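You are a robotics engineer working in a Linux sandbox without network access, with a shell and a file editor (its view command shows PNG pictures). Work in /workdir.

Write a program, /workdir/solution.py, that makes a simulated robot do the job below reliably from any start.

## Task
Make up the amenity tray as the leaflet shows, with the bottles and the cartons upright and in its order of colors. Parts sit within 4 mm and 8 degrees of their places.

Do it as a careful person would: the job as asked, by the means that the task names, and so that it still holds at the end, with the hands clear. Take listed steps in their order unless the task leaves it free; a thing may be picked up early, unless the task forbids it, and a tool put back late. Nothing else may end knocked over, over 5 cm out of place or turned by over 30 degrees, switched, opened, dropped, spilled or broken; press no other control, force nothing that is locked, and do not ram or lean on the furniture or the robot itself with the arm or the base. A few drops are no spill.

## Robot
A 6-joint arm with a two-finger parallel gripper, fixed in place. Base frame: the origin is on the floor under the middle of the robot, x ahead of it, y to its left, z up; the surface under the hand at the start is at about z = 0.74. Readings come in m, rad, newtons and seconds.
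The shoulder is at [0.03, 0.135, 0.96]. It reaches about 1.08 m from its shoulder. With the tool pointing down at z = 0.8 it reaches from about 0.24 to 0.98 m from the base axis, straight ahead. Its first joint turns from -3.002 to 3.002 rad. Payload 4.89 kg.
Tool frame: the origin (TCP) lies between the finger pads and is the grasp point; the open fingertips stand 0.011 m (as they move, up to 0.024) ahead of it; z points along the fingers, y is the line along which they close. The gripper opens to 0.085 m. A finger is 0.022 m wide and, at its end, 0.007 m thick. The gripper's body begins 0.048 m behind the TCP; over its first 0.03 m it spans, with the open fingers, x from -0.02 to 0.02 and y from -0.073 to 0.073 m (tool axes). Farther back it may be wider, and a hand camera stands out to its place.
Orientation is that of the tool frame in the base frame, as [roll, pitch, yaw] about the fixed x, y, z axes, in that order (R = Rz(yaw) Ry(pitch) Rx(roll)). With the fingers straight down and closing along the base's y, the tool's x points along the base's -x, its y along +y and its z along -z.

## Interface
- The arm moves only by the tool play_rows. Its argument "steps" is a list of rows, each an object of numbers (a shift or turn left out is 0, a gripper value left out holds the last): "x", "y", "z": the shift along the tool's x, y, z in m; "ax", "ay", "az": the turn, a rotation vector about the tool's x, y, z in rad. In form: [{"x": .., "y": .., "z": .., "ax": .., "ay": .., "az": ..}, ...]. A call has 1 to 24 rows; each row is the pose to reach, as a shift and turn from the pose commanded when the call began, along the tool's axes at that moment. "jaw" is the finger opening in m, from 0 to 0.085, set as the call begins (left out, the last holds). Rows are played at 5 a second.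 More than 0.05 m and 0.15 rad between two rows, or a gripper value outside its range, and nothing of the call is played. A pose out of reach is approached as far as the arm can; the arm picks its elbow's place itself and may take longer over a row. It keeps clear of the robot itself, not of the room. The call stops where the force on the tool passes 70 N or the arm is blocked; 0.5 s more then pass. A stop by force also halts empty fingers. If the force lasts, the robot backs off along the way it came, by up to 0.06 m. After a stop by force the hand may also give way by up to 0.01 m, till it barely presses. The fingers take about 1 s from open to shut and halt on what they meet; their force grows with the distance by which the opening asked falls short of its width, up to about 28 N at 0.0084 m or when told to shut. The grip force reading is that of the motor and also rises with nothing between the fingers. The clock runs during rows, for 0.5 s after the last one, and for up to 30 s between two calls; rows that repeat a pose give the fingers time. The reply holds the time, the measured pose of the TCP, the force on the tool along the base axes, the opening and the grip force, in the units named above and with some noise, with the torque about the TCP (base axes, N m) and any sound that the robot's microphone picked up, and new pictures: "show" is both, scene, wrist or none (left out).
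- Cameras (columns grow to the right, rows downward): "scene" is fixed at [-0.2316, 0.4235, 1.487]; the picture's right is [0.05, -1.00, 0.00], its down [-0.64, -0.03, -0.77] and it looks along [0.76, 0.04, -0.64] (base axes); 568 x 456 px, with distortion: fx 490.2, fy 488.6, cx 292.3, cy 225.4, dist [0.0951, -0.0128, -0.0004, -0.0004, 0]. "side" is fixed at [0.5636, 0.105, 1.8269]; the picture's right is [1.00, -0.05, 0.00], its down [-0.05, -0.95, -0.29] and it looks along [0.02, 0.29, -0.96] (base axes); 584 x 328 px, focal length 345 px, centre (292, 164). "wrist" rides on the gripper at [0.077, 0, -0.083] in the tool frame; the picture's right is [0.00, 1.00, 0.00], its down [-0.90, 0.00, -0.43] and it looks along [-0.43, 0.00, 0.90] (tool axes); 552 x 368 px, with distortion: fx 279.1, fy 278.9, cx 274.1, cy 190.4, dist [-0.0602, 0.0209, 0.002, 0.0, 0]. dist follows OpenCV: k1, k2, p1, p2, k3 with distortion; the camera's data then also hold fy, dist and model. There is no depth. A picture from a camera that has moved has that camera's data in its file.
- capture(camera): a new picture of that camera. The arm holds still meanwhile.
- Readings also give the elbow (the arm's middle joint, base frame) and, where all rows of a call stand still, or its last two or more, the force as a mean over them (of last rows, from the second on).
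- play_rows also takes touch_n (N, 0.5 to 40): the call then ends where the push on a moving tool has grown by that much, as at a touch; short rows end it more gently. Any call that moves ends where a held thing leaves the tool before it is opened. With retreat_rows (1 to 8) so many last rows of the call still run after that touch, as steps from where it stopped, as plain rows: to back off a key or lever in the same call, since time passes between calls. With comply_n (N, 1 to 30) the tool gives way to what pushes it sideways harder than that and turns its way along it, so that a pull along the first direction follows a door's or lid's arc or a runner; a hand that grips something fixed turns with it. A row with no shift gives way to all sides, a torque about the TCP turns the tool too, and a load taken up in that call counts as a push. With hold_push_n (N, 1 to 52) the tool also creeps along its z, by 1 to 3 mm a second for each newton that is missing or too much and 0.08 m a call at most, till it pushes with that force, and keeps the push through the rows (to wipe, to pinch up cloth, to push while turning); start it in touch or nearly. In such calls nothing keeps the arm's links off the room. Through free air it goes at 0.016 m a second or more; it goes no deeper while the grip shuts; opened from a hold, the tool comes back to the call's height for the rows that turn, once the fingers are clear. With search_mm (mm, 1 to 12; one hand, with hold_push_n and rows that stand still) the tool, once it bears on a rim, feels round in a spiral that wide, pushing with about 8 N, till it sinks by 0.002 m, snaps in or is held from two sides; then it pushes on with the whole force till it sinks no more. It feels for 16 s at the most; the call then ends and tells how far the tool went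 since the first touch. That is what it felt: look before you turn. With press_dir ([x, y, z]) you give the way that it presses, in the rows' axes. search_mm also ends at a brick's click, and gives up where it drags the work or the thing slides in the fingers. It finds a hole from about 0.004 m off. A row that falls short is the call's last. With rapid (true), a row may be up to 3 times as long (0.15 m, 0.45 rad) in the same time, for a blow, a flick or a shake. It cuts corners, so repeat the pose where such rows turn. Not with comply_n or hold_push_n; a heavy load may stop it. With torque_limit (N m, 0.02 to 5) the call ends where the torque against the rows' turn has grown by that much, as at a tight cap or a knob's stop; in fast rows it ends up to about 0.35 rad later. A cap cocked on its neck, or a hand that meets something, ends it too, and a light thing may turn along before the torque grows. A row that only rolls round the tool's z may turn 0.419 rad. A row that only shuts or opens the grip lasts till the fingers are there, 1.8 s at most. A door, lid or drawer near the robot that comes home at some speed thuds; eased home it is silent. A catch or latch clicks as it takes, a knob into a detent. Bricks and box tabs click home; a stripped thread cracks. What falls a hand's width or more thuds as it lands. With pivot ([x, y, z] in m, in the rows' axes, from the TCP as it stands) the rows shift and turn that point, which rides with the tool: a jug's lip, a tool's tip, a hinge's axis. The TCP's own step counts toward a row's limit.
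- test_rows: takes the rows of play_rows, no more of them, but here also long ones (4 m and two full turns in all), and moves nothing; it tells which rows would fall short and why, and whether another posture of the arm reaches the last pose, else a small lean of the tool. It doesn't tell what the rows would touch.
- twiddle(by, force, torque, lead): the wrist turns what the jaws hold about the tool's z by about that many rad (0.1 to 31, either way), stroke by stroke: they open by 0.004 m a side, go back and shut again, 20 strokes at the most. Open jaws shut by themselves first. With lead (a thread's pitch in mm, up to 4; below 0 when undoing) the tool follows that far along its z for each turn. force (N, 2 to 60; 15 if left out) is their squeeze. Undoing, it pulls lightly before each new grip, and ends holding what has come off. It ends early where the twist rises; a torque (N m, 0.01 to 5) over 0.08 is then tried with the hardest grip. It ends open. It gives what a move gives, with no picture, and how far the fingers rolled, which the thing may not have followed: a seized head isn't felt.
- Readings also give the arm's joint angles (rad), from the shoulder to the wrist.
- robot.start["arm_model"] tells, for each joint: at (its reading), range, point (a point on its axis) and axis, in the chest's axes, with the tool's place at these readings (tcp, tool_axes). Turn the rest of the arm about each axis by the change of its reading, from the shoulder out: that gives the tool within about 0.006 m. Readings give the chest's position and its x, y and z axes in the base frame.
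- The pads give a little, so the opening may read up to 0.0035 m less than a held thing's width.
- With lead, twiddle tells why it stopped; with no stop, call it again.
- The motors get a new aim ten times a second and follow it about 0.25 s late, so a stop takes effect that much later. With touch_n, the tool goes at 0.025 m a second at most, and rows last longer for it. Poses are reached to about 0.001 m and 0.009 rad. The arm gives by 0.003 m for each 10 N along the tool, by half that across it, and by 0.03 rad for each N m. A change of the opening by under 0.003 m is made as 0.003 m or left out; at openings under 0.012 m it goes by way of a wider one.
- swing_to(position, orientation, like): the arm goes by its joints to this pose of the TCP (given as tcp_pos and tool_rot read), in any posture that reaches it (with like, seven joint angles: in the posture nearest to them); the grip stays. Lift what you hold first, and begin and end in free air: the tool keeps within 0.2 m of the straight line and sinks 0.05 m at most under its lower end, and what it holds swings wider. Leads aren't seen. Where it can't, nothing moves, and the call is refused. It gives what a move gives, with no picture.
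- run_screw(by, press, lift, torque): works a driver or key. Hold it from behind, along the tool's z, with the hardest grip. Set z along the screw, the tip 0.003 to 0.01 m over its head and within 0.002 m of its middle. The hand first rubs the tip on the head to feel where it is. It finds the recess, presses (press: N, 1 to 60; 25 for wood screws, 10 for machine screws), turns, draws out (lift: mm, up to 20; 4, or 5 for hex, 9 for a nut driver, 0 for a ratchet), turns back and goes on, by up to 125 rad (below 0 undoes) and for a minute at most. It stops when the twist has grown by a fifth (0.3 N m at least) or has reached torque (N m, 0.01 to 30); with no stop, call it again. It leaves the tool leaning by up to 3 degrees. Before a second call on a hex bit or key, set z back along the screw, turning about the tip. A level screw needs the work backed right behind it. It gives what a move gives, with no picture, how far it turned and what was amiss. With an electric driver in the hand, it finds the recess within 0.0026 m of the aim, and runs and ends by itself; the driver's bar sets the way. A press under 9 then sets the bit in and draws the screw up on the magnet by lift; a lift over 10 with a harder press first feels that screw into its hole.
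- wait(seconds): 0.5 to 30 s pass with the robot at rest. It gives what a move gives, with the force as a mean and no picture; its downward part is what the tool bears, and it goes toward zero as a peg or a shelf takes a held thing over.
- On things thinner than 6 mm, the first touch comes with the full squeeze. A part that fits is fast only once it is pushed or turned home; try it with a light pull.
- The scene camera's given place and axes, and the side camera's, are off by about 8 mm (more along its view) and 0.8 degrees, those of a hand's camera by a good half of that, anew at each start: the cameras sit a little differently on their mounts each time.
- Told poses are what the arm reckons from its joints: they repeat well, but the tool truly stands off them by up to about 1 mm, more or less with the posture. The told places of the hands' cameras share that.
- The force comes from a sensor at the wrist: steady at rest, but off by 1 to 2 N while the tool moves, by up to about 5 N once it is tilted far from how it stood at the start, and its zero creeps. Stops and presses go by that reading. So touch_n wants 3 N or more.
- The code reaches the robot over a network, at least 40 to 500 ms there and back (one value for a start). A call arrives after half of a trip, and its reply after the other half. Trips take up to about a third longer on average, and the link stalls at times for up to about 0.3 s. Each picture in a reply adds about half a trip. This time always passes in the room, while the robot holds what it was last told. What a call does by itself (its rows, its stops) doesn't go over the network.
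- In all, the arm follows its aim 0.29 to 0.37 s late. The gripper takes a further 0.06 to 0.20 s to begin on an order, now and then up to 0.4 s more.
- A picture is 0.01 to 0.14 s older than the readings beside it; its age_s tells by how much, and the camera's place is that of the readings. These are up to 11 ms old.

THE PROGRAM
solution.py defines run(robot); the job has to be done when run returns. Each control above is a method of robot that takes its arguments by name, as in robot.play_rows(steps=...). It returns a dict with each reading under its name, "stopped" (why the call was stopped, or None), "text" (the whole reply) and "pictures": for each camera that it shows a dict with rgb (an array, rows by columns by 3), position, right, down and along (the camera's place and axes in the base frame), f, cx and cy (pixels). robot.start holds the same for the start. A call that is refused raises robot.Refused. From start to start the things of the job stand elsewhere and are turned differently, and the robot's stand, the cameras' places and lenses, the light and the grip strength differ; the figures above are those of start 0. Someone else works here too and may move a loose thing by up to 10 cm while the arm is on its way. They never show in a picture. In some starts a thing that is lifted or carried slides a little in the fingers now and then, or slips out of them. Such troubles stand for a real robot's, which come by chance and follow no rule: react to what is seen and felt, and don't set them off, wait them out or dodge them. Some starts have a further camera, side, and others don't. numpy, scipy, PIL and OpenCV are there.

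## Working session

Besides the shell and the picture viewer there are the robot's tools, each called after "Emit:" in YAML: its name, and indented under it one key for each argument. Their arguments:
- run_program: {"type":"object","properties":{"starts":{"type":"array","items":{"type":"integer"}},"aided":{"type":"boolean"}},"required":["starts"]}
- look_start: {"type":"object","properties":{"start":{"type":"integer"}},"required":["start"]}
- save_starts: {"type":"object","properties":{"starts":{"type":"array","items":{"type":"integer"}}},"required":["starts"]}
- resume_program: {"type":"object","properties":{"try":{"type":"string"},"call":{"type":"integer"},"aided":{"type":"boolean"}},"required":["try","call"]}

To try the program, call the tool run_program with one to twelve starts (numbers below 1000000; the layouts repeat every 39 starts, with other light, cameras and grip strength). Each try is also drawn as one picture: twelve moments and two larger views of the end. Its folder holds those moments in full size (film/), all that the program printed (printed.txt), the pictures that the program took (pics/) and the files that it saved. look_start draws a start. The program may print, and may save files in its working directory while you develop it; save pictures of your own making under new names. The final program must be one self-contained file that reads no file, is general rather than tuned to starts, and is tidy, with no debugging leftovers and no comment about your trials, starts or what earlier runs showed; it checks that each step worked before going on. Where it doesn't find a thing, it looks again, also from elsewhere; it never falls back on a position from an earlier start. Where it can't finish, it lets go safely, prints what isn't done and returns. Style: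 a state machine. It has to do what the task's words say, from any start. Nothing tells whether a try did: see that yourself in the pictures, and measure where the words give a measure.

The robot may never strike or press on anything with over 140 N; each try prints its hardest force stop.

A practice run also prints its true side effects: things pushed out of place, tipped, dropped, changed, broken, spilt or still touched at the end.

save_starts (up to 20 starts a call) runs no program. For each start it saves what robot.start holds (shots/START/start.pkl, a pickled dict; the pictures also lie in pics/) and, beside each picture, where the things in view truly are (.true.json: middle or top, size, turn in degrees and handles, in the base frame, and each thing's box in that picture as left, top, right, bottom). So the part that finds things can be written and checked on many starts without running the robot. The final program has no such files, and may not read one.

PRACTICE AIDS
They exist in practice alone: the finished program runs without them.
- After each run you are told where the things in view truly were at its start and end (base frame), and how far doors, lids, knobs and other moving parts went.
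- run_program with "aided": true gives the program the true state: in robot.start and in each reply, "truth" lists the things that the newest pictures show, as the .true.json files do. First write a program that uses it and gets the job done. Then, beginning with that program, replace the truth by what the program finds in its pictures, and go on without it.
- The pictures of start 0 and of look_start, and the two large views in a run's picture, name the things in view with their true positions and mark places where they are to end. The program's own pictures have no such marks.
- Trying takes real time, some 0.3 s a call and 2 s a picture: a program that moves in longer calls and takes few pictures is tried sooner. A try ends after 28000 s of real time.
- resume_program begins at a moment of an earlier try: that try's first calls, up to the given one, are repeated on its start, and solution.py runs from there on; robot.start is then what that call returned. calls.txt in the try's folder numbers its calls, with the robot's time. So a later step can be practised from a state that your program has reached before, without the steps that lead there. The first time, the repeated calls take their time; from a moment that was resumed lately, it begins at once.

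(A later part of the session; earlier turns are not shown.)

Emit:
run_program:
  starts: [78,80,84,105,114,115,89,58,74,70]

```text
start 78: the program ran to its end; ended at 827 s after 426 calls; force stops 0; side effects: none; picture: runs/011_start78/film.png
truly, at the start (base frame, m): bamboo bottle stand middle [0.478, 0.698, 0.766], turned -45.0 degrees; guest shampoo bottle middle [0.44, 0.654, 0.794], turned 147.0 degrees; guest conditioner bottle middle [0.314, 0.782, 0.756], turned -133.0 degrees; guest body wash bottle middle [0.279, 0.75, 0.756], turned 45.0 degrees; guest lotion bottle middle [0.361, 0.483, 0.794], turned 54.0 degrees; soap saucer middle [0.233, 0.51, 0.755], turned -128.0 degrees; wrapped soap middle [0.397, 0.567, 0.761], turned -122.0 degrees; frosted rinsing glass middle [0.841, 0.326, 0.79], turned -45.0 degrees; glass cover middle [0.753, 0.237, 0.756], turned -170.0 degrees; frosted rinsing glass middle [0.945, 0.222, 0.79], turned -66.0 degrees; glass cover middle [0.858, 0.189, 0.756], turned 122.0 degrees; dental kit carton middle [0.804, 0.145, 0.783], turned -77.0 degrees; shower cap carton middle [0.688, 0.165, 0.783], turned -134.0 degrees; cotton pad carton middle [0.742, 0.142, 0.783], turned -45.0 degrees; amenity tray middle [0.587, 0.396, 0.762], turned -45.0 degrees
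truly, at the end (base frame, m): bamboo bottle stand middle [0.574, 0.48, 0.772], turned -45.0 degrees; guest shampoo bottle middle [0.53, 0.524, 0.806], turned -24.0 degrees; guest conditioner bottle middle [0.559, 0.495, 0.806], turned -155.0 degrees; guest body wash bottle middle [0.589, 0.465, 0.806], turned -34.0 degrees; guest lotion bottle middle [0.618, 0.436, 0.806], turned -13.0 degrees; soap saucer middle [0.485, 0.435, 0.772], turned -45.0 degrees; wrapped soap middle [0.485, 0.435, 0.784], turned -45.0 degrees; frosted rinsing glass middle [0.661, 0.39, 0.796], turned -20.0 degrees; glass cover middle [0.661, 0.389, 0.831], turned -131.0 degrees; frosted rinsing glass middle [0.709, 0.342, 0.796], turned -137.0 degrees; glass cover middle [0.709, 0.342, 0.831], turned 39.0 degrees; dental kit carton middle [0.554, 0.363, 0.789], turned -45.0 degrees; shower cap carton middle [0.594, 0.323, 0.789], turned -45.0 degrees; cotton pad carton middle [0.636, 0.281, 0.789], turned -45.0 degrees; amenity tray middle [0.587, 0.396, 0.762], turned -45.0 degrees; amenity board middle [0.604, 0.414, 0.745], turned -45.0 degrees
The tray is made up as the leaflet shows.

start 80: the program ran to its end; ended at 1050 s after 477 calls; force stops 0; side effects: none; picture: runs/011_start80/film.png
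truly, at the start (base frame, m): bamboo bottle stand middle [0.363, 0.785, 0.766], turned 41.0 degrees; guest shampoo bottle middle [0.493, 0.735, 0.794], turned -176.0 degrees; guest conditioner bottle middle [0.404, 0.696, 0.794], turned 35.0 degrees; guest body wash bottle middle [0.18, 0.726, 0.756], turned 43.0 degrees; guest lotion bottle middle [0.368, 0.635, 0.794], turned 131.0 degrees; soap saucer middle [0.26, 0.606, 0.759], turned -45.0 degrees; wrapped soap middle [0.337, 0.528, 0.761], turned -45.0 degrees; frosted rinsing glass middle [0.806, 0.361, 0.79], turned -45.0 degrees; glass cover middle [0.739, 0.293, 0.756], turned -45.0 degrees; frosted rinsing glass middle [0.944, 0.4, 0.766], turned -37.0 degrees; glass cover middle [0.853, 0.177, 0.756], turned -179.0 degrees; dental kit carton middle [0.844, 0.078, 0.762], turned -54.0 degrees; shower cap carton middle [0.52, 0.286, 0.783], turned -58.0 degrees; cotton pad carton middle [0.669, 0.232, 0.783], turned 115.0 degrees
truly, at the end (base frame, m): bamboo bottle stand middle [0.538, 0.515, 0.772], turned -45.0 degrees; guest shampoo bottle middle [0.494, 0.56, 0.806], turned 134.0 degrees; guest conditioner bottle middle [0.524, 0.53, 0.806], turned 79.0 degrees; guest body wash bottle middle [0.553, 0.499, 0.806], turned 129.0 degrees; guest lotion bottle middle [0.582, 0.471, 0.806], turned -122.0 degrees; soap saucer middle [0.45, 0.47, 0.772], turned 135.0 degrees; wrapped soap middle [0.45, 0.471, 0.784], turned 135.0 degrees; frosted rinsing glass middle [0.626, 0.425, 0.796], turned -1.0 degrees; glass cover middle [0.626, 0.425, 0.831], turned -71.0 degrees; frosted rinsing glass middle [0.673, 0.377, 0.796], turned 104.0 degrees; glass cover middle [0.672, 0.377, 0.831], turned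 101.0 degrees; dental kit carton middle [0.519, 0.398, 0.789], turned -45.0 degrees; shower cap carton middle [0.56, 0.357, 0.789], turned -45.0 degrees; cotton pad carton middle [0.602, 0.316, 0.789], turned 134.0 degrees; amenity tray middle [0.552, 0.431, 0.762], turned -45.0 degrees; amenity board middle [0.569, 0.449, 0.745], turned -45.0 degrees
The tray is made up as the leaflet shows.

start 84: the program ran to its end; ended at 833 s after 413 calls; force stops 0; side effects: none; picture: runs/011_start84/film.png
truly, at the start (base frame, m): bamboo bottle stand middle [0.429, 0.822, 0.765], turned 148.0 degrees; guest shampoo bottle middle [0.349, 0.648, 0.794], turned 102.0 degrees; guest conditioner bottle middle [0.327, 0.795, 0.794], turned -140.0 degrees; guest body wash bottle middle [0.238, 0.715, 0.794], turned 164.0 degrees; guest lotion bottle middle [0.374, 0.701, 0.794], turned 67.0 degrees; soap saucer middle [0.192, 0.602, 0.759], turned 24.0 degrees; wrapped soap middle [0.308, 0.581, 0.761], turned 20.0 degrees; frosted rinsing glass middle [0.776, 0.366, 0.79], turned 28.0 degrees; glass cover middle [0.73, 0.292, 0.756], turned -30.0 degrees; frosted rinsing glass middle [0.89, 0.33, 0.79], turned -16.0 degrees; glass cover middle [0.805, 0.243, 0.756], turned 57.0 degrees; dental kit carton middle [0.761, 0.154, 0.783], turned -148.0 degrees; shower cap carton middle [0.537, 0.26, 0.783], turned 162.0 degrees; cotton pad carton middle [0.661, 0.227, 0.783], turned 172.0 degrees; amenity tray middle [0.516, 0.467, 0.762], turned -45.0 degrees; amenity board middle [0.534, 0.484, 0.745], turned -45.0 degrees
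truly, at the end (base frame, m): bamboo bottle stand middle [0.503, 0.55, 0.772], turned 135.0 degrees; guest shampoo bottle middle [0.459, 0.595, 0.806], turned 128.0 degrees; guest conditioner bottle middle [0.488, 0.564, 0.806], turned -80.0 degrees; guest body wash bottle middle [0.517, 0.534, 0.806], turned 46.0 degrees; guest lotion bottle middle [0.547, 0.506, 0.806], turned 15.0 degrees; soap saucer middle [0.415, 0.506, 0.772], turned 135.0 degrees; wrapped soap middle [0.415, 0.506, 0.784], turned 135.0 degrees; frosted rinsing glass middle [0.591, 0.461, 0.796], turned -146.0 degrees; glass cover middle [0.591, 0.461, 0.831], turned 105.0 degrees; frosted rinsing glass middle [0.638, 0.412, 0.796], turned -146.0 degrees; glass cover middle [0.638, 0.413, 0.831], turned -32.0 degrees; dental kit carton middle [0.484, 0.433, 0.789], turned 135.0 degrees; shower cap carton middle [0.525, 0.393, 0.789], turned -45.0 degrees; cotton pad carton middle [0.566, 0.351, 0.789], turned -45.0 degrees; amenity tray middle [0.516, 0.467, 0.762], turned -45.0 degrees; amenity board middle [0.534, 0.484, 0.745], turned -45.0 degrees
The tray is made up as the leaflet shows.

start 105: the program ran to its end; ended at 943 s after 486 calls; force stops 0; side effects: none; picture: runs/011_start105/film.png
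truly, at the start (base frame, m): bamboo bottle stand middle [0.309, 0.934, 0.766], turned 166.0 degrees; guest shampoo bottle middle [0.239, 0.557, 0.794], turned -148.0 degrees; guest conditioner bottle middle [0.275, 0.807, 0.794], turned 58.0 degrees; guest body wash bottle middle [0.157, 0.802, 0.794], turned -10.0 degrees; guest lotion bottle middle [0.379, 0.825, 0.794], turned -85.0 degrees; soap saucer middle [0.078, 0.686, 0.756], turned 34.0 degrees; wrapped soap middle [0.198, 0.601, 0.761], turned 33.0 degrees; frosted rinsing glass middle [0.7, 0.467, 0.79], turned -45.0 degrees; glass cover middle [0.646, 0.398, 0.756], turned 105.0 degrees; frosted rinsing glass middle [0.896, 0.446, 0.766], turned 128.0 degrees; glass cover middle [0.697, 0.289, 0.756], turned -7.0 degrees; dental kit carton middle [0.654, 0.23, 0.783], turned -45.0 degrees; shower cap carton middle [0.568, 0.337, 0.783], turned -40.0 degrees; cotton pad carton middle [0.537, 0.289, 0.783], turned 18.0 degrees
truly, at the end (base frame, m): bamboo bottle stand middle [0.432, 0.621, 0.772], turned 135.0 degrees; guest shampoo bottle middle [0.387, 0.666, 0.806], turned 78.0 degrees; guest conditioner bottle middle [0.417, 0.636, 0.806], turned -8.0 degrees; guest body wash bottle middle [0.447, 0.605, 0.806], turned 130.0 degrees; guest lotion bottle middle [0.476, 0.576, 0.806], turned -161.0 degrees; soap saucer middle [0.344, 0.577, 0.772], turned 135.0 degrees; wrapped soap middle [0.345, 0.577, 0.784], turned 135.0 degrees; frosted rinsing glass middle [0.519, 0.531, 0.796], turned -120.0 degrees; glass cover middle [0.519, 0.532, 0.831], turned 167.0 degrees; frosted rinsing glass middle [0.568, 0.483, 0.796], turned -97.0 degrees; glass cover middle [0.568, 0.483, 0.831], turned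 -111.0 degrees; dental kit carton middle [0.413, 0.505, 0.789], turned 136.0 degrees; shower cap carton middle [0.453, 0.465, 0.789], turned 135.0 degrees; cotton pad carton middle [0.494, 0.424, 0.789], turned 135.0 degrees; amenity tray middle [0.445, 0.538, 0.762], turned -45.0 degrees; amenity board middle [0.463, 0.555, 0.745], turned -45.0 degrees
The tray is made up as the leaflet shows.

start 114: the program ran to its end; ended at 902 s after 452 calls; force stops 0; side effects: none; picture: runs/011_start114/film.png
truly, at the start (base frame, m): bamboo bottle stand middle [0.517, 0.769, 0.766], turned 49.0 degrees; guest shampoo bottle middle [0.489, 0.45, 0.794], turned -176.0 degrees; guest conditioner bottle middle [0.386, 0.75, 0.794], turned -25.0 degrees; guest body wash bottle middle [0.311, 0.777, 0.756], turned 44.0 degrees; guest lotion bottle middle [0.537, 0.679, 0.794], turned -45.0 degrees; soap saucer middle [0.309, 0.572, 0.755], turned 176.0 degrees; wrapped soap middle [0.445, 0.588, 0.761], turned -33.0 degrees; frosted rinsing glass middle [0.956, 0.412, 0.79], turned 58.0 degrees; glass cover middle [0.845, 0.329, 0.756], turned -45.0 degrees; frosted rinsing glass middle [1.073, 0.213, 0.766], turned -129.0 degrees; glass cover middle [0.919, 0.28, 0.756], turned -69.0 degrees; dental kit carton middle [0.905, 0.188, 0.783], turned 121.0 degrees; shower cap carton middle [0.724, 0.221, 0.783], turned -15.0 degrees; cotton pad carton middle [0.774, 0.29, 0.783], turned 157.0 degrees
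truly, at the end (base frame, m): bamboo bottle stand middle [0.645, 0.55, 0.772], turned -45.0 degrees; guest shampoo bottle middle [0.601, 0.596, 0.806], turned 64.0 degrees; guest conditioner bottle middle [0.63, 0.566, 0.806], turned 65.0 degrees; guest body wash bottle middle [0.659, 0.535, 0.806], turned 48.0 degrees; guest lotion bottle middle [0.69, 0.506, 0.806], turned 134.0 degrees; soap saucer middle [0.556, 0.506, 0.772], turned 135.0 degrees; wrapped soap middle [0.555, 0.506, 0.784], turned 134.0 degrees; frosted rinsing glass middle [0.731, 0.46, 0.796], turned 149.0 degrees; glass cover middle [0.732, 0.46, 0.831], turned 129.0 degrees; frosted rinsing glass middle [0.779, 0.414, 0.796], turned 82.0 degrees; glass cover middle [0.779, 0.414, 0.831], turned -30.0 degrees; dental kit carton middle [0.624, 0.434, 0.789], turned -45.0 degrees; shower cap carton middle [0.666, 0.393, 0.789], turned -45.0 degrees; cotton pad carton middle [0.707, 0.352, 0.789], turned -45.0 degrees; amenity tray middle [0.658, 0.467, 0.762], turned -45.0 degrees; amenity board middle [0.675, 0.484, 0.745], turned -45.0 degrees
The tray is made up as the leaflet shows.

start 115: the program ran to its end; ended at 863 s after 420 calls; force stops 0; side effects: none; picture: runs/011_start115/film.png
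truly, at the start (base frame, m): bamboo bottle stand middle [0.495, 0.806, 0.766], turned -36.0 degrees; guest shampoo bottle middle [0.431, 0.611, 0.794], turned 81.0 degrees; guest conditioner bottle middle [0.334, 0.79, 0.756], turned 46.0 degrees; guest body wash bottle middle [0.389, 0.68, 0.794], turned -168.0 degrees; guest lotion bottle middle [0.487, 0.705, 0.794], turned -38.0 degrees; soap saucer middle [0.269, 0.609, 0.759], turned 20.0 degrees; wrapped soap middle [0.385, 0.508, 0.761], turned -64.0 degrees; frosted rinsing glass middle [0.877, 0.361, 0.79], turned -45.0 degrees; glass cover middle [0.829, 0.308, 0.756], turned -43.0 degrees; frosted rinsing glass middle [0.986, 0.328, 0.79], turned 84.0 degrees; glass cover middle [0.923, 0.189, 0.756], turned -1.0 degrees; dental kit carton middle [0.81, 0.19, 0.783], turned -67.0 degrees; shower cap carton middle [0.746, 0.218, 0.783], turned -39.0 degrees; cotton pad carton middle [0.697, 0.187, 0.783], turned -170.0 degrees; amenity tray middle [0.622, 0.431, 0.762], turned -45.0 degrees; amenity board middle [0.64, 0.449, 0.745], turned -45.0 degrees
truly, at the end (base frame, m): bamboo bottle stand middle [0.608, 0.515, 0.772], turned -45.0 degrees; guest shampoo bottle middle [0.563, 0.56, 0.806], turned -35.0 degrees; guest conditioner bottle middle [0.593, 0.531, 0.806], turned 11.0 degrees; guest body wash bottle middle [0.623, 0.5, 0.806], turned -49.0 degrees; guest lotion bottle middle [0.652, 0.471, 0.806], turned -122.0 degrees; soap saucer middle [0.52, 0.471, 0.772], turned -45.0 degrees; wrapped soap middle [0.521, 0.471, 0.784], turned 135.0 degrees; frosted rinsing glass middle [0.696, 0.425, 0.796], turned 74.0 degrees; glass cover middle [0.696, 0.425, 0.831], turned -102.0 degrees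; frosted rinsing glass middle [0.743, 0.378, 0.796], turned 180.0 degrees; glass cover middle [0.743, 0.379, 0.831], turned 113.0 degrees; dental kit carton middle [0.59, 0.399, 0.789], turned 136.0 degrees; shower cap carton middle [0.631, 0.358, 0.789], turned 135.0 degrees; cotton pad carton middle [0.671, 0.317, 0.789], turned 136.0 degrees; amenity tray middle [0.622, 0.431, 0.762], turned -45.0 degrees; amenity board middle [0.64, 0.449, 0.745], turned -45.0 degrees
The tray is made up as the leaflet shows.

start 89: the program ran to its end; ended at 827 s after 446 calls; force stops 0; side effects: none; picture: runs/011_start89/film.png
truly, at the start (base frame, m): bamboo bottle stand middle [0.344, 0.914, 0.766], turned -21.0 degrees; guest shampoo bottle middle [0.32, 0.718, 0.794], turned 5.0 degrees; guest conditioner bottle middle [0.278, 0.855, 0.794], turned 23.0 degrees; guest body wash bottle middle [0.231, 0.817, 0.794], turned 114.0 degrees; guest lotion bottle middle [0.396, 0.75, 0.794], turned -45.0 degrees; soap saucer middle [0.146, 0.724, 0.759], turned -47.0 degrees; wrapped soap middle [0.281, 0.62, 0.761], turned -151.0 degrees; frosted rinsing glass middle [0.781, 0.458, 0.79], turned 143.0 degrees; glass cover middle [0.722, 0.394, 0.756], turned 75.0 degrees; frosted rinsing glass middle [0.868, 0.369, 0.79], turned 18.0 degrees; glass cover middle [0.758, 0.294, 0.756], turned 166.0 degrees; dental kit carton middle [0.735, 0.206, 0.783], turned 172.0 degrees; shower cap carton middle [0.642, 0.267, 0.783], turned -4.0 degrees; cotton pad carton middle [0.58, 0.297, 0.783], turned 113.0 degrees; amenity tray middle [0.516, 0.537, 0.762], turned -45.0 degrees; amenity board middle [0.534, 0.555, 0.745], turned -45.0 degrees
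truly, at the end (base frame, m): bamboo bottle stand middle [0.503, 0.622, 0.772], turned -45.0 degrees; guest shampoo bottle middle [0.457, 0.666, 0.806], turned 133.0 degrees; guest conditioner bottle middle [0.488, 0.637, 0.806], turned -55.0 degrees; guest body wash bottle middle [0.517, 0.607, 0.806], turned -136.0 degrees; guest lotion bottle middle [0.547, 0.578, 0.806], turned -145.0 degrees; soap saucer middle [0.414, 0.577, 0.772], turned -45.0 degrees; wrapped soap middle [0.414, 0.577, 0.784], turned 136.0 degrees; frosted rinsing glass middle [0.591, 0.531, 0.796], turned 143.0 degrees; glass cover middle [0.591, 0.531, 0.831], turned 135.0 degrees; frosted rinsing glass middle [0.638, 0.483, 0.796], turned 108.0 degrees; glass cover middle [0.638, 0.483, 0.831], turned -165.0 degrees; dental kit carton middle [0.483, 0.505, 0.789], turned 135.0 degrees; shower cap carton middle [0.525, 0.463, 0.789], turned -45.0 degrees; cotton pad carton middle [0.565, 0.423, 0.789], turned 135.0 degrees; amenity tray middle [0.516, 0.537, 0.762], turned -45.0 degrees; amenity board middle [0.534, 0.555, 0.745], turned -45.0 degrees
The tray is made up as the leaflet shows.

start 58: the program ran to its end; ended at 793 s after 379 calls; force stops 0; side effects: none; picture: runs/011_start58/film.png
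truly, at the start (base frame, m): bamboo bottle stand middle [0.457, 0.801, 0.765], turned 111.0 degrees; guest shampoo bottle middle [0.382, 0.594, 0.794], turned -45.0 degrees; guest conditioner bottle middle [0.275, 0.683, 0.794], turned 92.0 degrees; guest body wash bottle middle [0.28, 0.807, 0.756], turned -135.0 degrees; guest lotion bottle middle [0.431, 0.644, 0.794], turned -45.0 degrees; soap saucer middle [0.203, 0.576, 0.757], turned 141.0 degrees; wrapped soap middle [0.327, 0.517, 0.761], turned 148.0 degrees; frosted rinsing glass middle [0.857, 0.341, 0.79], turned 171.0 degrees; glass cover middle [0.772, 0.272, 0.756], turned -79.0 degrees; frosted rinsing glass middle [0.923, 0.276, 0.79], turned -19.0 degrees; glass cover middle [0.82, 0.173, 0.756], turned -58.0 degrees; dental kit carton middle [0.824, 0.047, 0.762], turned -40.0 degrees; shower cap carton middle [0.645, 0.243, 0.783], turned -170.0 degrees; cotton pad carton middle [0.647, 0.152, 0.783], turned 43.0 degrees
truly, at the end (base frame, m): bamboo bottle stand middle [0.539, 0.515, 0.772], turned 135.0 degrees; guest shampoo bottle middle [0.495, 0.56, 0.806], turned 16.0 degrees; guest conditioner bottle middle [0.524, 0.53, 0.806], turned 22.0 degrees; guest body wash bottle middle [0.555, 0.501, 0.806], turned 173.0 degrees; guest lotion bottle middle [0.584, 0.471, 0.806], turned -115.0 degrees; soap saucer middle [0.45, 0.471, 0.772], turned -45.0 degrees; wrapped soap middle [0.449, 0.471, 0.784], turned -45.0 degrees; frosted rinsing glass middle [0.626, 0.425, 0.796], turned -158.0 degrees; glass cover middle [0.626, 0.425, 0.831], turned -18.0 degrees; frosted rinsing glass middle [0.673, 0.378, 0.796], turned 92.0 degrees; glass cover middle [0.673, 0.378, 0.831], turned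 -13.0 degrees; dental kit carton middle [0.52, 0.399, 0.789], turned 135.0 degrees; shower cap carton middle [0.56, 0.359, 0.789], turned 136.0 degrees; cotton pad carton middle [0.601, 0.316, 0.789], turned -45.0 degrees; amenity tray middle [0.551, 0.432, 0.762], turned -45.0 degrees; amenity board middle [0.569, 0.449, 0.745], turned -45.0 degrees
The tray is made up as the leaflet shows.

start 74: the program ran to its end; ended at 904 s after 453 calls; force stops 0; side effects: none; picture: runs/011_start74/film.png
truly, at the start (base frame, m): bamboo bottle stand middle [0.357, 0.755, 0.766], turned -59.0 degrees; guest shampoo bottle middle [0.293, 0.595, 0.794], turned 102.0 degrees; guest conditioner bottle middle [0.185, 0.787, 0.756], turned 47.0 degrees; guest body wash bottle middle [0.237, 0.668, 0.794], turned -45.0 degrees; guest lotion bottle middle [0.333, 0.652, 0.794], turned 141.0 degrees; soap saucer middle [0.098, 0.579, 0.755], turned -156.0 degrees; wrapped soap middle [0.266, 0.528, 0.761], turned -45.0 degrees; frosted rinsing glass middle [0.735, 0.361, 0.79], turned -45.0 degrees; glass cover middle [0.659, 0.269, 0.756], turned -51.0 degrees; frosted rinsing glass middle [0.692, 0.102, 0.79], turned -123.0 degrees; glass cover middle [0.812, 0.306, 0.756], turned -92.0 degrees; dental kit carton middle [0.841, 0.155, 0.75], turned -144.0 degrees; shower cap carton middle [0.472, 0.251, 0.783], turned -94.0 degrees; cotton pad carton middle [0.554, 0.193, 0.783], turned 109.0 degrees
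truly, at the end (base frame, m): bamboo bottle stand middle [0.467, 0.516, 0.772], turned 135.0 degrees; guest shampoo bottle middle [0.423, 0.561, 0.806], turned 56.0 degrees; guest conditioner bottle middle [0.453, 0.53, 0.806], turned 146.0 degrees; guest body wash bottle middle [0.483, 0.501, 0.806], turned 65.0 degrees; guest lotion bottle middle [0.512, 0.472, 0.806], turned 97.0 degrees; soap saucer middle [0.379, 0.47, 0.772], turned -45.0 degrees; wrapped soap middle [0.378, 0.47, 0.784], turned 136.0 degrees; frosted rinsing glass middle [0.555, 0.426, 0.796], turned 40.0 degrees; glass cover middle [0.555, 0.425, 0.831], turned -87.0 degrees; frosted rinsing glass middle [0.602, 0.377, 0.796], turned -45.0 degrees; glass cover middle [0.603, 0.377, 0.831], turned -67.0 degrees; dental kit carton middle [0.448, 0.399, 0.789], turned 135.0 degrees; shower cap carton middle [0.489, 0.358, 0.789], turned -44.0 degrees; cotton pad carton middle [0.53, 0.316, 0.789], turned 135.0 degrees; amenity tray middle [0.481, 0.432, 0.762], turned -45.0 degrees; amenity board middle [0.498, 0.449, 0.745], turned -45.0 degrees
The tray is made up as the leaflet shows.

start 70: the program ran to its end; ended at 785 s after 404 calls; force stops 0; side effects: none; picture: runs/011_start70/film.png
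truly, at the start (base frame, m): bamboo bottle stand middle [0.75, 0.347, 0.766], turned -117.0 degrees; guest shampoo bottle middle [0.468, 0.091, 0.794], turned -179.0 degrees; guest conditioner bottle middle [0.66, 0.355, 0.794], turned -90.0 degrees; guest body wash bottle middle [0.588, 0.474, 0.756], turned -178.0 degrees; guest lotion bottle middle [0.51, 0.24, 0.794], turned 114.0 degrees; soap saucer middle [0.441, 0.407, 0.755], turned 99.0 degrees; wrapped soap middle [0.598, 0.288, 0.761], turned 172.0 degrees; frosted rinsing glass middle [0.725, -0.215, 0.79], turned -90.0 degrees; glass cover middle [0.587, -0.235, 0.756], turned 177.0 degrees; frosted rinsing glass middle [0.757, -0.376, 0.79], turned -7.0 degrees; glass cover middle [0.548, -0.38, 0.756], turned -121.0 degrees; dental kit carton middle [0.675, -0.373, 0.783], turned -14.0 degrees; shower cap carton middle [0.525, -0.198, 0.783], turned -90.0 degrees; cotton pad carton middle [0.476, -0.207, 0.783], turned -159.0 degrees; amenity tray middle [0.595, 0.015, 0.762], turned -90.0 degrees; amenity board middle [0.62, 0.015, 0.745], turned -90.0 degrees
truly, at the end (base frame, m): bamboo bottle stand middle [0.645, 0.083, 0.772], turned 90.0 degrees; guest shampoo bottle middle [0.645, 0.146, 0.806], turned -118.0 degrees; guest conditioner bottle middle [0.644, 0.104, 0.806], turned -37.0 degrees; guest body wash bottle middle [0.645, 0.062, 0.806], turned 120.0 degrees; guest lotion bottle middle [0.644, 0.02, 0.806], turned -65.0 degrees; soap saucer middle [0.551, 0.115, 0.772], turned 90.0 degrees; wrapped soap middle [0.551, 0.116, 0.784], turned 90.0 degrees; frosted rinsing glass middle [0.643, -0.042, 0.796], turned -166.0 degrees; glass cover middle [0.642, -0.042, 0.831],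 turned -66.0 degrees; frosted rinsing glass middle [0.642, -0.11, 0.796], turned 142.0 degrees; glass cover middle [0.642, -0.11, 0.831], turned 36.0 degrees; dental kit carton middle [0.549, 0.015, 0.789], turned -90.0 degrees; shower cap carton middle [0.549, -0.043, 0.789], turned 90.0 degrees; cotton pad carton middle [0.548, -0.1, 0.789], turned 90.0 degrees; amenity tray middle [0.595, 0.015, 0.762], turned -90.0 degrees; amenity board middle [0.62, 0.015, 0.745], turned -90.0 degrees
The tray is made up as the leaflet shows.
```

```bash
cd /workdir && ls && wc -l src/* && cat build.sh && ls runs 2>/dev/null | tail -30
```

```text
__pycache__
base0.py
build.sh
cal12.pkl
cal12b.pkl
cal12c.pkl
cal12d.pkl
col.py
col2.py
col3.py
collect.py
colors.pkl
dev.py
ed.py
exp1.py
exp2.py
lab.py
labels.pkl
lg.py
m0.py
m1.py
m2.py
m3.py
m4.py
m5.py
mont.py
pics
plans.pkl
plot.py
rec.py
runs
shots
solution.py
src
start0
sv.py
t1.py
t2.py
t_cls.py
t_find.py
t_find2.py
t_leaf.py
t_tray.py
t_world.py
trays.pkl
tru.py
v
  152 src/a_geometry.py
  100 src/b_edges.py
  102 src/c_kit.py
   39 src/d0_color.py
  152 src/d_view.py
  116 src/e_tray.py
  128 src/f_find.py
  164 src/g_arm.py
  230 src/h_world.py
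  302 src/i_plan.py
  339 src/j_job.py
 1824 total
#!/bin/bash
# ./build.sh [extra files]: no args = final program
cd /workdir; cat src/*.py "$@" > solution.py; python -m py_compile solution.py && wc -l solution.py
007_start30
007_start31
007_start33
007_start34
007_start35
007_start38
007_start4
007_start7
008_start12
008_start13
009_start12
009_start13
010_start39
010_start41
010_start42
010_start45
010_start49
010_start66
010_start75
010_start77
011_start105
011_start114
011_start115
011_start58
011_start70
011_start74
011_start78
011_start80
011_start84
011_start89
```

```bash
cd /workdir && cat src/a_geometry.py src/b_edges.py src/c_kit.py src/d0_color.py
```

```text
import contextlib
import functools
import itertools

import cv2
import numpy as np
from scipy import ndimage
from scipy.optimize import linear_sum_assignment
from scipy.spatial.transform import Rotation

MM = 0.001
DEG = np.pi / 180
EX, EY, EZ = np.eye(3)


# --------------------------------------------------------------------------------------
# Poses (4 x 4 matrices, single or stacked) and solids
# --------------------------------------------------------------------------------------

def norm(v):
    return np.sqrt(np.einsum("...i,...i->...", v, v))


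def dot(a, b):
    return np.einsum("...i,...i->...", a, b)


def unit(v):
    v = np.asarray(v, float)
    return v / np.maximum(norm(v), 1e-12)[..., None]


def wrap(angle):
    return (angle + np.pi) % (2 * np.pi) - np.pi


def pose(place=(0, 0, 0), axes=np.eye(3)):
    place, axes = np.asarray(place, float), np.asarray(axes, float)
    out = np.zeros(np.broadcast_shapes(place.shape[:-1], axes.shape[:-2]) + (4, 4))
    out[..., :3, :3], out[..., :3, 3], out[..., 3, 3] = axes, place, 1
    return out


def turn(vector):
    vector = np.array(vector, float)
    axes = Rotation.from_rotvec(vector.reshape(-1, 3)).as_matrix()
    return pose(axes=axes.reshape(vector.shape[:-1] + (3, 3)))


def turn_of(T):
    vector = Rotation.from_matrix(np.array(T[..., :3, :3]).reshape(-1, 3, 3)).as_rotvec()
    return vector.reshape(T.shape[:-2] + (3,))


def inverse(T):
    axes = np.swapaxes(T[..., :3, :3], -1, -2)
    return pose(-(axes @ T[..., :3, 3:])[..., 0], axes)


def rotate(T, vectors):
    return vectors @ np.swapaxes(T[..., :3, :3], -1, -2)


def apply(T, points):
    return rotate(T, points) + (T[:3, 3] if T.ndim == 2 else T[..., None, :3, 3])


def shifted(T, shift):
    return pose(shift) @ T


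def nudged(T, step):
    """T shifted by step[:3] and turned about its own origin by step[3:], in outer axes."""
    step = np.asarray(step, float)
    return pose(T[..., :3, 3] + step[..., :3], turn(step[..., 3:])[..., :3, :3] @ T[..., :3, :3])


def difference(A, B):
    """The step that nudges B onto A."""
    return np.concatenate([A[..., :3, 3] - B[..., :3, 3], turn_of(A @ inverse(B))], -1)


def swing(a, b):
    """The smallest rotation vector that takes direction a to direction b."""
    cross = np.cross(a, b)
    return unit(cross) * np.arctan2(norm(cross), dot(a, b))[..., None]


class Solid:
    """A box, or a cylinder along its own z, given by its pose and half sizes."""

    def __init__(self, T, half, is_round=False):
        self.T, self.half, self.is_round = T, np.asarray(half, float), is_round
        self.radius = norm(self.half[1:] if is_round else self.half)

    def at(self, T):
        return Solid(T @ self.T, self.half, self.is_round)

    def local(self, points):
        return (points - self.T[:3, 3]) @ self.T[:3, :3]

    def distance(self, points):
        """Signed distance of the points from the surface."""
        p = np.abs(self.local(points))
        if self.is_round:
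            out = np.stack([norm(p[..., :2]), p[..., 2]], -1) - self.half[1:]
        else:
            out = p - self.half
        return norm(np.maximum(out, 0)) + np.minimum(out.max(-1), 0)

    def entry(self, eye, points, grow=0.0):
        """The share of the way from eye to each point at which it enters the solid, or inf."""
        half = self.half + grow
        o = self.local(eye)
        d = self.local(points) - o
        d = np.where(np.abs(d) < 1e-9, 1e-9, d)
        near, far = (-np.sign(d) * half - o) / d, (np.sign(d) * half - o) / d
        if self.is_round:
            a, b = dot(d[..., :2], d[..., :2]), dot(d[..., :2], o[..., :2])
            square = b * b - a * (dot(o[..., :2], o[..., :2]) - half[0] ** 2)
            root = np.sqrt(np.maximum(square, 0))
            near = np.maximum(near[..., 2], (-b - root) / a)
            far = np.minimum(far[..., 2], (-b + root) / a)
        else:
            near, far = near.max(-1), far.min(-1)
        return np.where((near < far) & (far > 0), near, np.inf)

    def surface(self, spacing):
        """Points all over the surface, its edges included."""
        ticks = [np.linspace(-1, 1, int(np.ceil(2 * h / spacing)) + 1) for h in self.half]
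        p = np.stack(np.meshgrid(*ticks), -1).reshape(-1, 3)
        p = p[np.abs(p).max(1) == 1]
        if self.is_round:
            p[:, :2] = unit(p[:, :2]) * np.abs(p[:, :2]).max(1, keepdims=True)
        return apply(self.T, p * self.half)


def box(x, y, z):
    """The box that spans these (low, high) ranges, in mm."""
    span = np.array([x, y, z], float) * MM
    return Solid(pose(span.mean(1)), np.abs(span[:, 1] - span[:, 0]) / 2)


def cylinder(radius, low, high):
    return Solid(pose(EZ * (low + high) / 2 * MM), np.array([radius, radius, (high - low) / 2]) * MM, True)


def hidden(eye, points, solids, grow=0.0):
    out = np.zeros(len(points), bool)
    for solid in solids:
        out |= solid.entry(eye, points, grow) < 1
    return out


# --------------------------------------------------------------------------------------
# Edge models: the lines that a thing shows in a picture
# --------------------------------------------------------------------------------------

NOWHERE = np.zeros(3)
WARM, BLUISH = unit([1, 1, 0]), unit([0, 0.4, 1])


def edge_rows(points, along, face_a, face_b, rounding=0.0, sharp=True, rise=NOWHERE):
    """Edge samples. `rise` is the color that grows across the edge while the thing faces up."""
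    columns = [points * MM, along, face_a, face_b, rise, [rounding * MM, sharp]]
    return np.hstack([np.broadcast_to(c, (len(points), np.shape(c)[-1])) for c in columns])


def between(a, b, count):
    share = np.linspace(0.08, 0.92, count)[:, None]
    return np.array(a) * (1 - share) + np.array(b) * share


def spokes(count):
    angle = (np.arange(count) + 0.5) * 2 * np.pi / count
    return np.stack([np.cos(angle), np.sin(angle), 0 * angle], -1)


def box_edges(size, counts, rounding=0.0, sharp=True):
    half, axes, rows = np.array(size) / 2 - rounding, np.eye(3), []
    for i, a, b in itertools.product(range(3), (-1, 1), (-1, 1)):
        face_a, face_b = a * axes[i - 1], b * axes[i - 2]
        ends = [(face_a + face_b + end * axes[i]) * half for end in (-1, 1)]
        rows.append(edge_rows(between(*ends, counts[i]), axes[i], face_a, face_b, rounding, sharp))
    return np.vstack(rows)


def rim_edges(radius, z, facing, count, rounding=0.0, sharp=True):
    """Where the wall of a round thing meets its top (facing 1) or its bottom (facing -1)."""
    out = spokes(count)
    points = out * (radius - rounding) + EZ * (z - facing * rounding)
    return edge_rows(points, np.cross(EZ, out), out, facing * EZ, rounding, sharp)


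def flank_edges(low, high, count):
    """Both flanks of a round wall between two (radius, z) pairs."""
    return np.vstack([edge_rows(EZ[None] * z, side * EZ, NOWHERE, NOWHERE, radius, False)
                      for radius, z in between(low, high, count) for side in (-1, 1)])


def band_edges(radius, z, count):
    out = spokes(count)
    return edge_rows(out * radius + EZ * z, np.cross(EZ, out), out, out)


def circle(centre, radius, count):
    """Points on a level circle and the outward direction at each."""
    return spokes(count) * radius + centre, spokes(count)


def rectangle(centre, size, counts):
    """Points on a level rectangle and the outward direction at each."""
    half, points, outward = np.array([*size, 0]) / 2, [], []
    for out, count in zip((EY, EX, -EY, -EX), 2 * list(counts)):
        along = np.cross(EZ, out)
        points.extend(between((out - along) * half, (out + along) * half, count) + centre)
        outward.extend([out] * count)
    return np.array(points), np.array(outward)


def printed_edges(line, rise, facing=1):
    """A closed line on a top or bottom face; the color `rise` grows outwards."""
    points, out = line
    return edge_rows(points, np.cross(facing * EZ, out), facing * EZ, facing * EZ, rise=rise)


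def pocket_edges(line, width, depth):
    """The mouth of a pocket with a chamfer of this width and depth."""
    points, out = line
    along, chamfer = np.cross(EZ, out), unit(EZ * width - out * depth)
    return np.vstack([edge_rows(points - EZ * depth, along, chamfer, chamfer, rise=WARM),
                      edge_rows(points + out * width, along, EZ, chamfer, sharp=False, rise=WARM),
                      edge_rows(points + out * width, along, -out, -out, rise=WARM)])


def outline(edges, eye):
    """Where each edge sample lies as seen from `eye`, the way across it, and whether it shows."""
    core, along, face_a, face_b = (edges[:, i:i + 3] for i in (0, 3, 6, 9))
    rounding, sharp = edges[:, 15], edges[:, 16] > 0
    sight = eye[..., None, :] - core
    square = sight - dot(sight, along)[..., None] * along
    toward, lean = unit(square), np.minimum(rounding / np.maximum(norm(square), 1e-9), 1)
    middle = unit(face_a + face_b)
    flank, signed = norm(middle) < 0.5, norm(edges[:, 12:15]) > 0
    across = np.cross(along, toward)
    across *= np.where((dot(across, middle) < 0) & ~signed, -1, 1)[..., None]
    a, b = dot(toward, face_a) - lean, dot(toward, face_b) - lean
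    contour = np.where(flank, lean < 0.7, a * b < 0)
    inner = sharp & (np.minimum(a, b) * norm(square) > 0.2 * norm(sight))
    bulge = across * np.sqrt(1 - lean ** 2)[..., None] + toward * lean[..., None]
    points = core + rounding[:, None] * np.where(contour[..., None], bulge, middle)
    return points, across, contour | inner, contour


# --------------------------------------------------------------------------------------
# The kit. Sizes are in mm. A part's origin is its middle; the tray's is the middle of its
# underside, with x along it to the right and y towards the leaflet.
# --------------------------------------------------------------------------------------

class Shape:
    """A kind of thing. One can look into it through `mouth`; `label` has not the thing's color."""

    def __init__(self, size, solids, edges, mouth=(), label=None):
        self.half = np.array(size) * MM / 2
        self.solids, self.edges, self.mouth = solids, np.vstack(edges), mouth
        self.is_round = solids[0].is_round
        self.hull = np.vstack([solid.surface(0.011) for solid in solids])
        slope = np.stack([self.distance(self.hull + axis * MM) - self.distance(self.hull - axis * MM)
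                          for axis in np.eye(3)], -1) / (2 * MM)
        plain = (norm(slope) > 0.95) & (label is None or label.distance(self.hull) > 0)
        self.skin, self.normals = self.hull[plain], unit(slope[plain])

    def distance(self, points):
        return np.min([solid.distance(points) for solid in self.solids], 0)

    def at(self, T):
        return [solid.at(T) for solid in self.solids]

    def depth(self, T):
        """How far the lowest point lies under the middle."""
        return -rotate(T, self.hull)[..., 2].min(-1)


def block(size, edges, label=None):
    return Shape(size, [box(*[(-s / 2, s / 2) for s in size])], edges, label=label)


HOLES = (-63, -21, 21, 63)
STAND_POCKET, SAUCER_POCKET = (-68, 50), (-100, -44)
GLASS_POCKETS = ((57, 48), (124, 48))
CARTON_POCKETS = ((0, -46), (58, -46), (116, -46))
LINER = 20
BOTTLE_COLORS = ("amber", "green", "pink", "white")
CARTON_COLORS = ("black", "blue", "orange")

STAND = block((172, 46, 32), [box_edges((172, 46, 32), (16, 6, 4), 1.0),
                              *[pocket_edges(circle((x, 0, 16), 16.8, 16), 1.0, 1.8) for x in HOLES]])
SAUCER = block((84, 56, 18), [box_edges((84, 56, 18), (12, 9, 3), 1.6),
                              printed_edges(rectangle((0, 0, 9), (68.8, 43), (9, 6)), WARM)])
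SOAP = block((62, 36, 22), [box_edges((62, 36, 22), (12, 8, 4), 4.0, sharp=False),
                            printed_edges(circle((0, 0, 11), 5.5, 10), EY),
                            printed_edges(rectangle((0, 0, 11), (25, 30), (0, 6)), -EY)],
             label=box((-14, 14), (-19, 19), (-12, 12)))
CARTON = block((44, 20, 66), [box_edges((44, 20, 66), (9, 5, 11), 0.4)])
BOTTLE = Shape((32, 32, 89), [cylinder(16, -44.5, 24), cylinder(11, 24, 44.5)],
               [rim_edges(10.8, 44.5, 1, 20, 1.0), flank_edges((10.8, 31), (10.8, 43), 4),
                rim_edges(16, 29.2, 1, 20, 8.3, sharp=False), flank_edges((16, -41), (16, 21), 11),
                band_edges(16, 13.5, 20), band_edges(16, -10.6, 20),
                rim_edges(16, -44.5, -1, 24, 2.5, sharp=False)],
               label=cylinder(17, -12, 13.5))
GLASS = Shape((55, 55, 80), [cylinder(27.5, 0, 40), cylinder(26, -40, 0)],
              [printed_edges(circle((0, 0, 40), 27.5, 30), -BLUISH),
               printed_edges(circle((0, 0, 40), 24.7, 30), BLUISH),
               rim_edges(27.5, 40, 1, 20, sharp=False), flank_edges((24.8, -40), (27.5, 40), 12),
               rim_edges(24.8, -40, -1, 28, 0.8)],
              mouth=[cylinder(24, 39, 40)])
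COVER = Shape((60, 60, 13), [cylinder(30, -6.5, 6.5)],
              [rim_edges(29.3, 6.6, 1, 28, 0.4), rim_edges(30, -6.5, -1, 28),
               printed_edges(circle((0, 0, 6.6), 22, 18), BLUISH),
               printed_edges(circle((0, 0, 6.6), 19.9, 18), -BLUISH)])
NESTING = {(STAND, BOTTLE), (BOTTLE, STAND), (GLASS, COVER), (COVER, GLASS), (SAUCER, SOAP), (SOAP, SAUCER)}


def tray_shape():
    pockets = [rectangle((*STAND_POCKET, LINER), (173.6, 47.6), (20, 7)),
               rectangle((*SAUCER_POCKET, LINER), (86, 58), (10, 7)),
               *[circle((*at, LINER), 26.25, 26) for at in GLASS_POCKETS],
               *[rectangle((*at, LINER), (45.6, 21.6), (7, 4)) for at in CARTON_POCKETS]]
    outer, out = rectangle((0, 0, 24), (330, 190), (30, 18))
    inner, along = outer - 6 * out, np.cross(EZ, out)
    edges = [edge_rows(outer - (out + EZ) * 1.3, along, EZ, out, 1.3, False),
             edge_rows(inner + (out - EZ) * 1.3, along, EZ, -out, 1.3, False),
             edge_rows(inner - EZ * 4, along, -out, -out, rise=-WARM),
             *[pocket_edges(pocket, 1.4, 2.0) for pocket in pockets]]
    solids = [box((-165, 165), (-95, 95), (0, LINER))]
    for s in (-1, 1):
        solids += [box((159 * s, 165 * s), (-95, 95), (0, 24)), box((-165, 165), (89 * s, 95 * s), (0, 24))]
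    return Shape((330, 190, 24), solids, edges)


TRAY = tray_shape()
BOARD_HEIGHT = 0.75
BOARD = box((-400, 400), (-135, 185), (-60, 0))
DESK = box((-700, 700), (-400, 450), (-400, -10))
WALLS = [box((-900, 900), (445, 900), (-400, 1500)), box((700, 1200), (-900, 900), (-400, 1500)),
         box((-1200, -700), (-900, 900), (-400, 1500))]
PARTS_LAYER = box((-700, 700), (-400, 450), (-50, 105))
LEAFLET_FRAME = pose(np.array([28, 230, -4]) * MM) @ turn(EX * 60 * DEG)
LEAFLET_ZONE = box((-380, 280), (-10, 305), (-150, 25)).at(LEAFLET_FRAME)
PLAN_SCALE, PLAN_HEIGHT = 0.36, 0.0346
PLAN = block((118.8, 68.4, 1), [printed_edges(rectangle(NOWHERE, (118.8, 68.4), (20, 12)), BLUISH),
                                *[printed_edges(circle(np.array([*at, 0]) * PLAN_SCALE, 10.3, 12), -BLUISH)
                                  for at in GLASS_POCKETS]])
LEAFLET = [box((-315, 115), (-52, 256), (-12, 4)), box((-315, 115), (0, 230), (-130, 0))]


# --------------------------------------------------------------------------------------
# Colors, as they look once the picture is balanced on the tray's cream liner
# --------------------------------------------------------------------------------------

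# Typical RGB; spreads of lightness, warmth and greenness; warmth per lightness; greenness per warmth.
COLORS = {
    "cream": ((170, 160, 130), (0.16, 0.04, 0.010), -0.32, 0.12),
    "walnut": ((61, 48, 41), (0.33, 0.12, 0.043), -0.12, 0.05),
    "board": ((76, 93, 100), (0.17, 0.04, 0.011), -0.13, -0.01),
    "desk": ((128, 105, 74), (0.15, 0.05, 0.011), -0.30, 0.06),
    "bamboo": ((94, 73, 41), (0.43, 0.15, 0.018), -0.22, 0.21),
    "white": ((155, 154, 147), (0.28, 0.09, 0.011), -0.12, 0.11),
    "frosted": ((106, 117, 115), (0.18, 0.09, 0.012), 0.08, -0.03),
    "amber": ((111, 80, 26), (0.30, 0.23, 0.026), -0.21, 0.35),
    "green": ((50, 88, 61), (0.25, 0.12, 0.050), -0.17, -0.15),
    "pink": ((122, 78, 86), (0.30, 0.08, 0.024), -0.10, -0.13),
    "lilac": ((125, 109, 142), (0.37, 0.06, 0.018), -0.06, -0.05),
    "blue": ((45, 69, 103), (0.26, 0.16, 0.019), -0.18, -0.01),
    "orange": ((113, 63, 29), (0.38, 0.15, 0.021), -0.26, 0.20),
    "black": ((36, 35, 34), (0.38, 0.12, 0.021), -0.17, 0.11),
}


def tones(rgb):
    red, green, blue = np.moveaxis(np.log(np.float32(rgb) + 8), -1, 0)
    return (red + green + blue) / 3, red - blue, green - (red + blue) / 2


def color_chances(rgb):
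    """For each color, the chance that each of these pixels has it."""
    seen, density = tones(rgb), {}
    for name, (typical, (a, b, c), warming, greening) in COLORS.items():
        light, warm, green = (s - t for s, t in zip(seen, tones(typical)))
        square = (light / a) ** 2 + ((warm - warming * light) / b) ** 2 + ((green - greening * warm) / c) ** 2
        density[name] = (1 + square / 6) ** -4.5 / (a * b * c)
    total = sum(density.values()) + 0.1
    return {name: value / total for name, value in density.items()}
```

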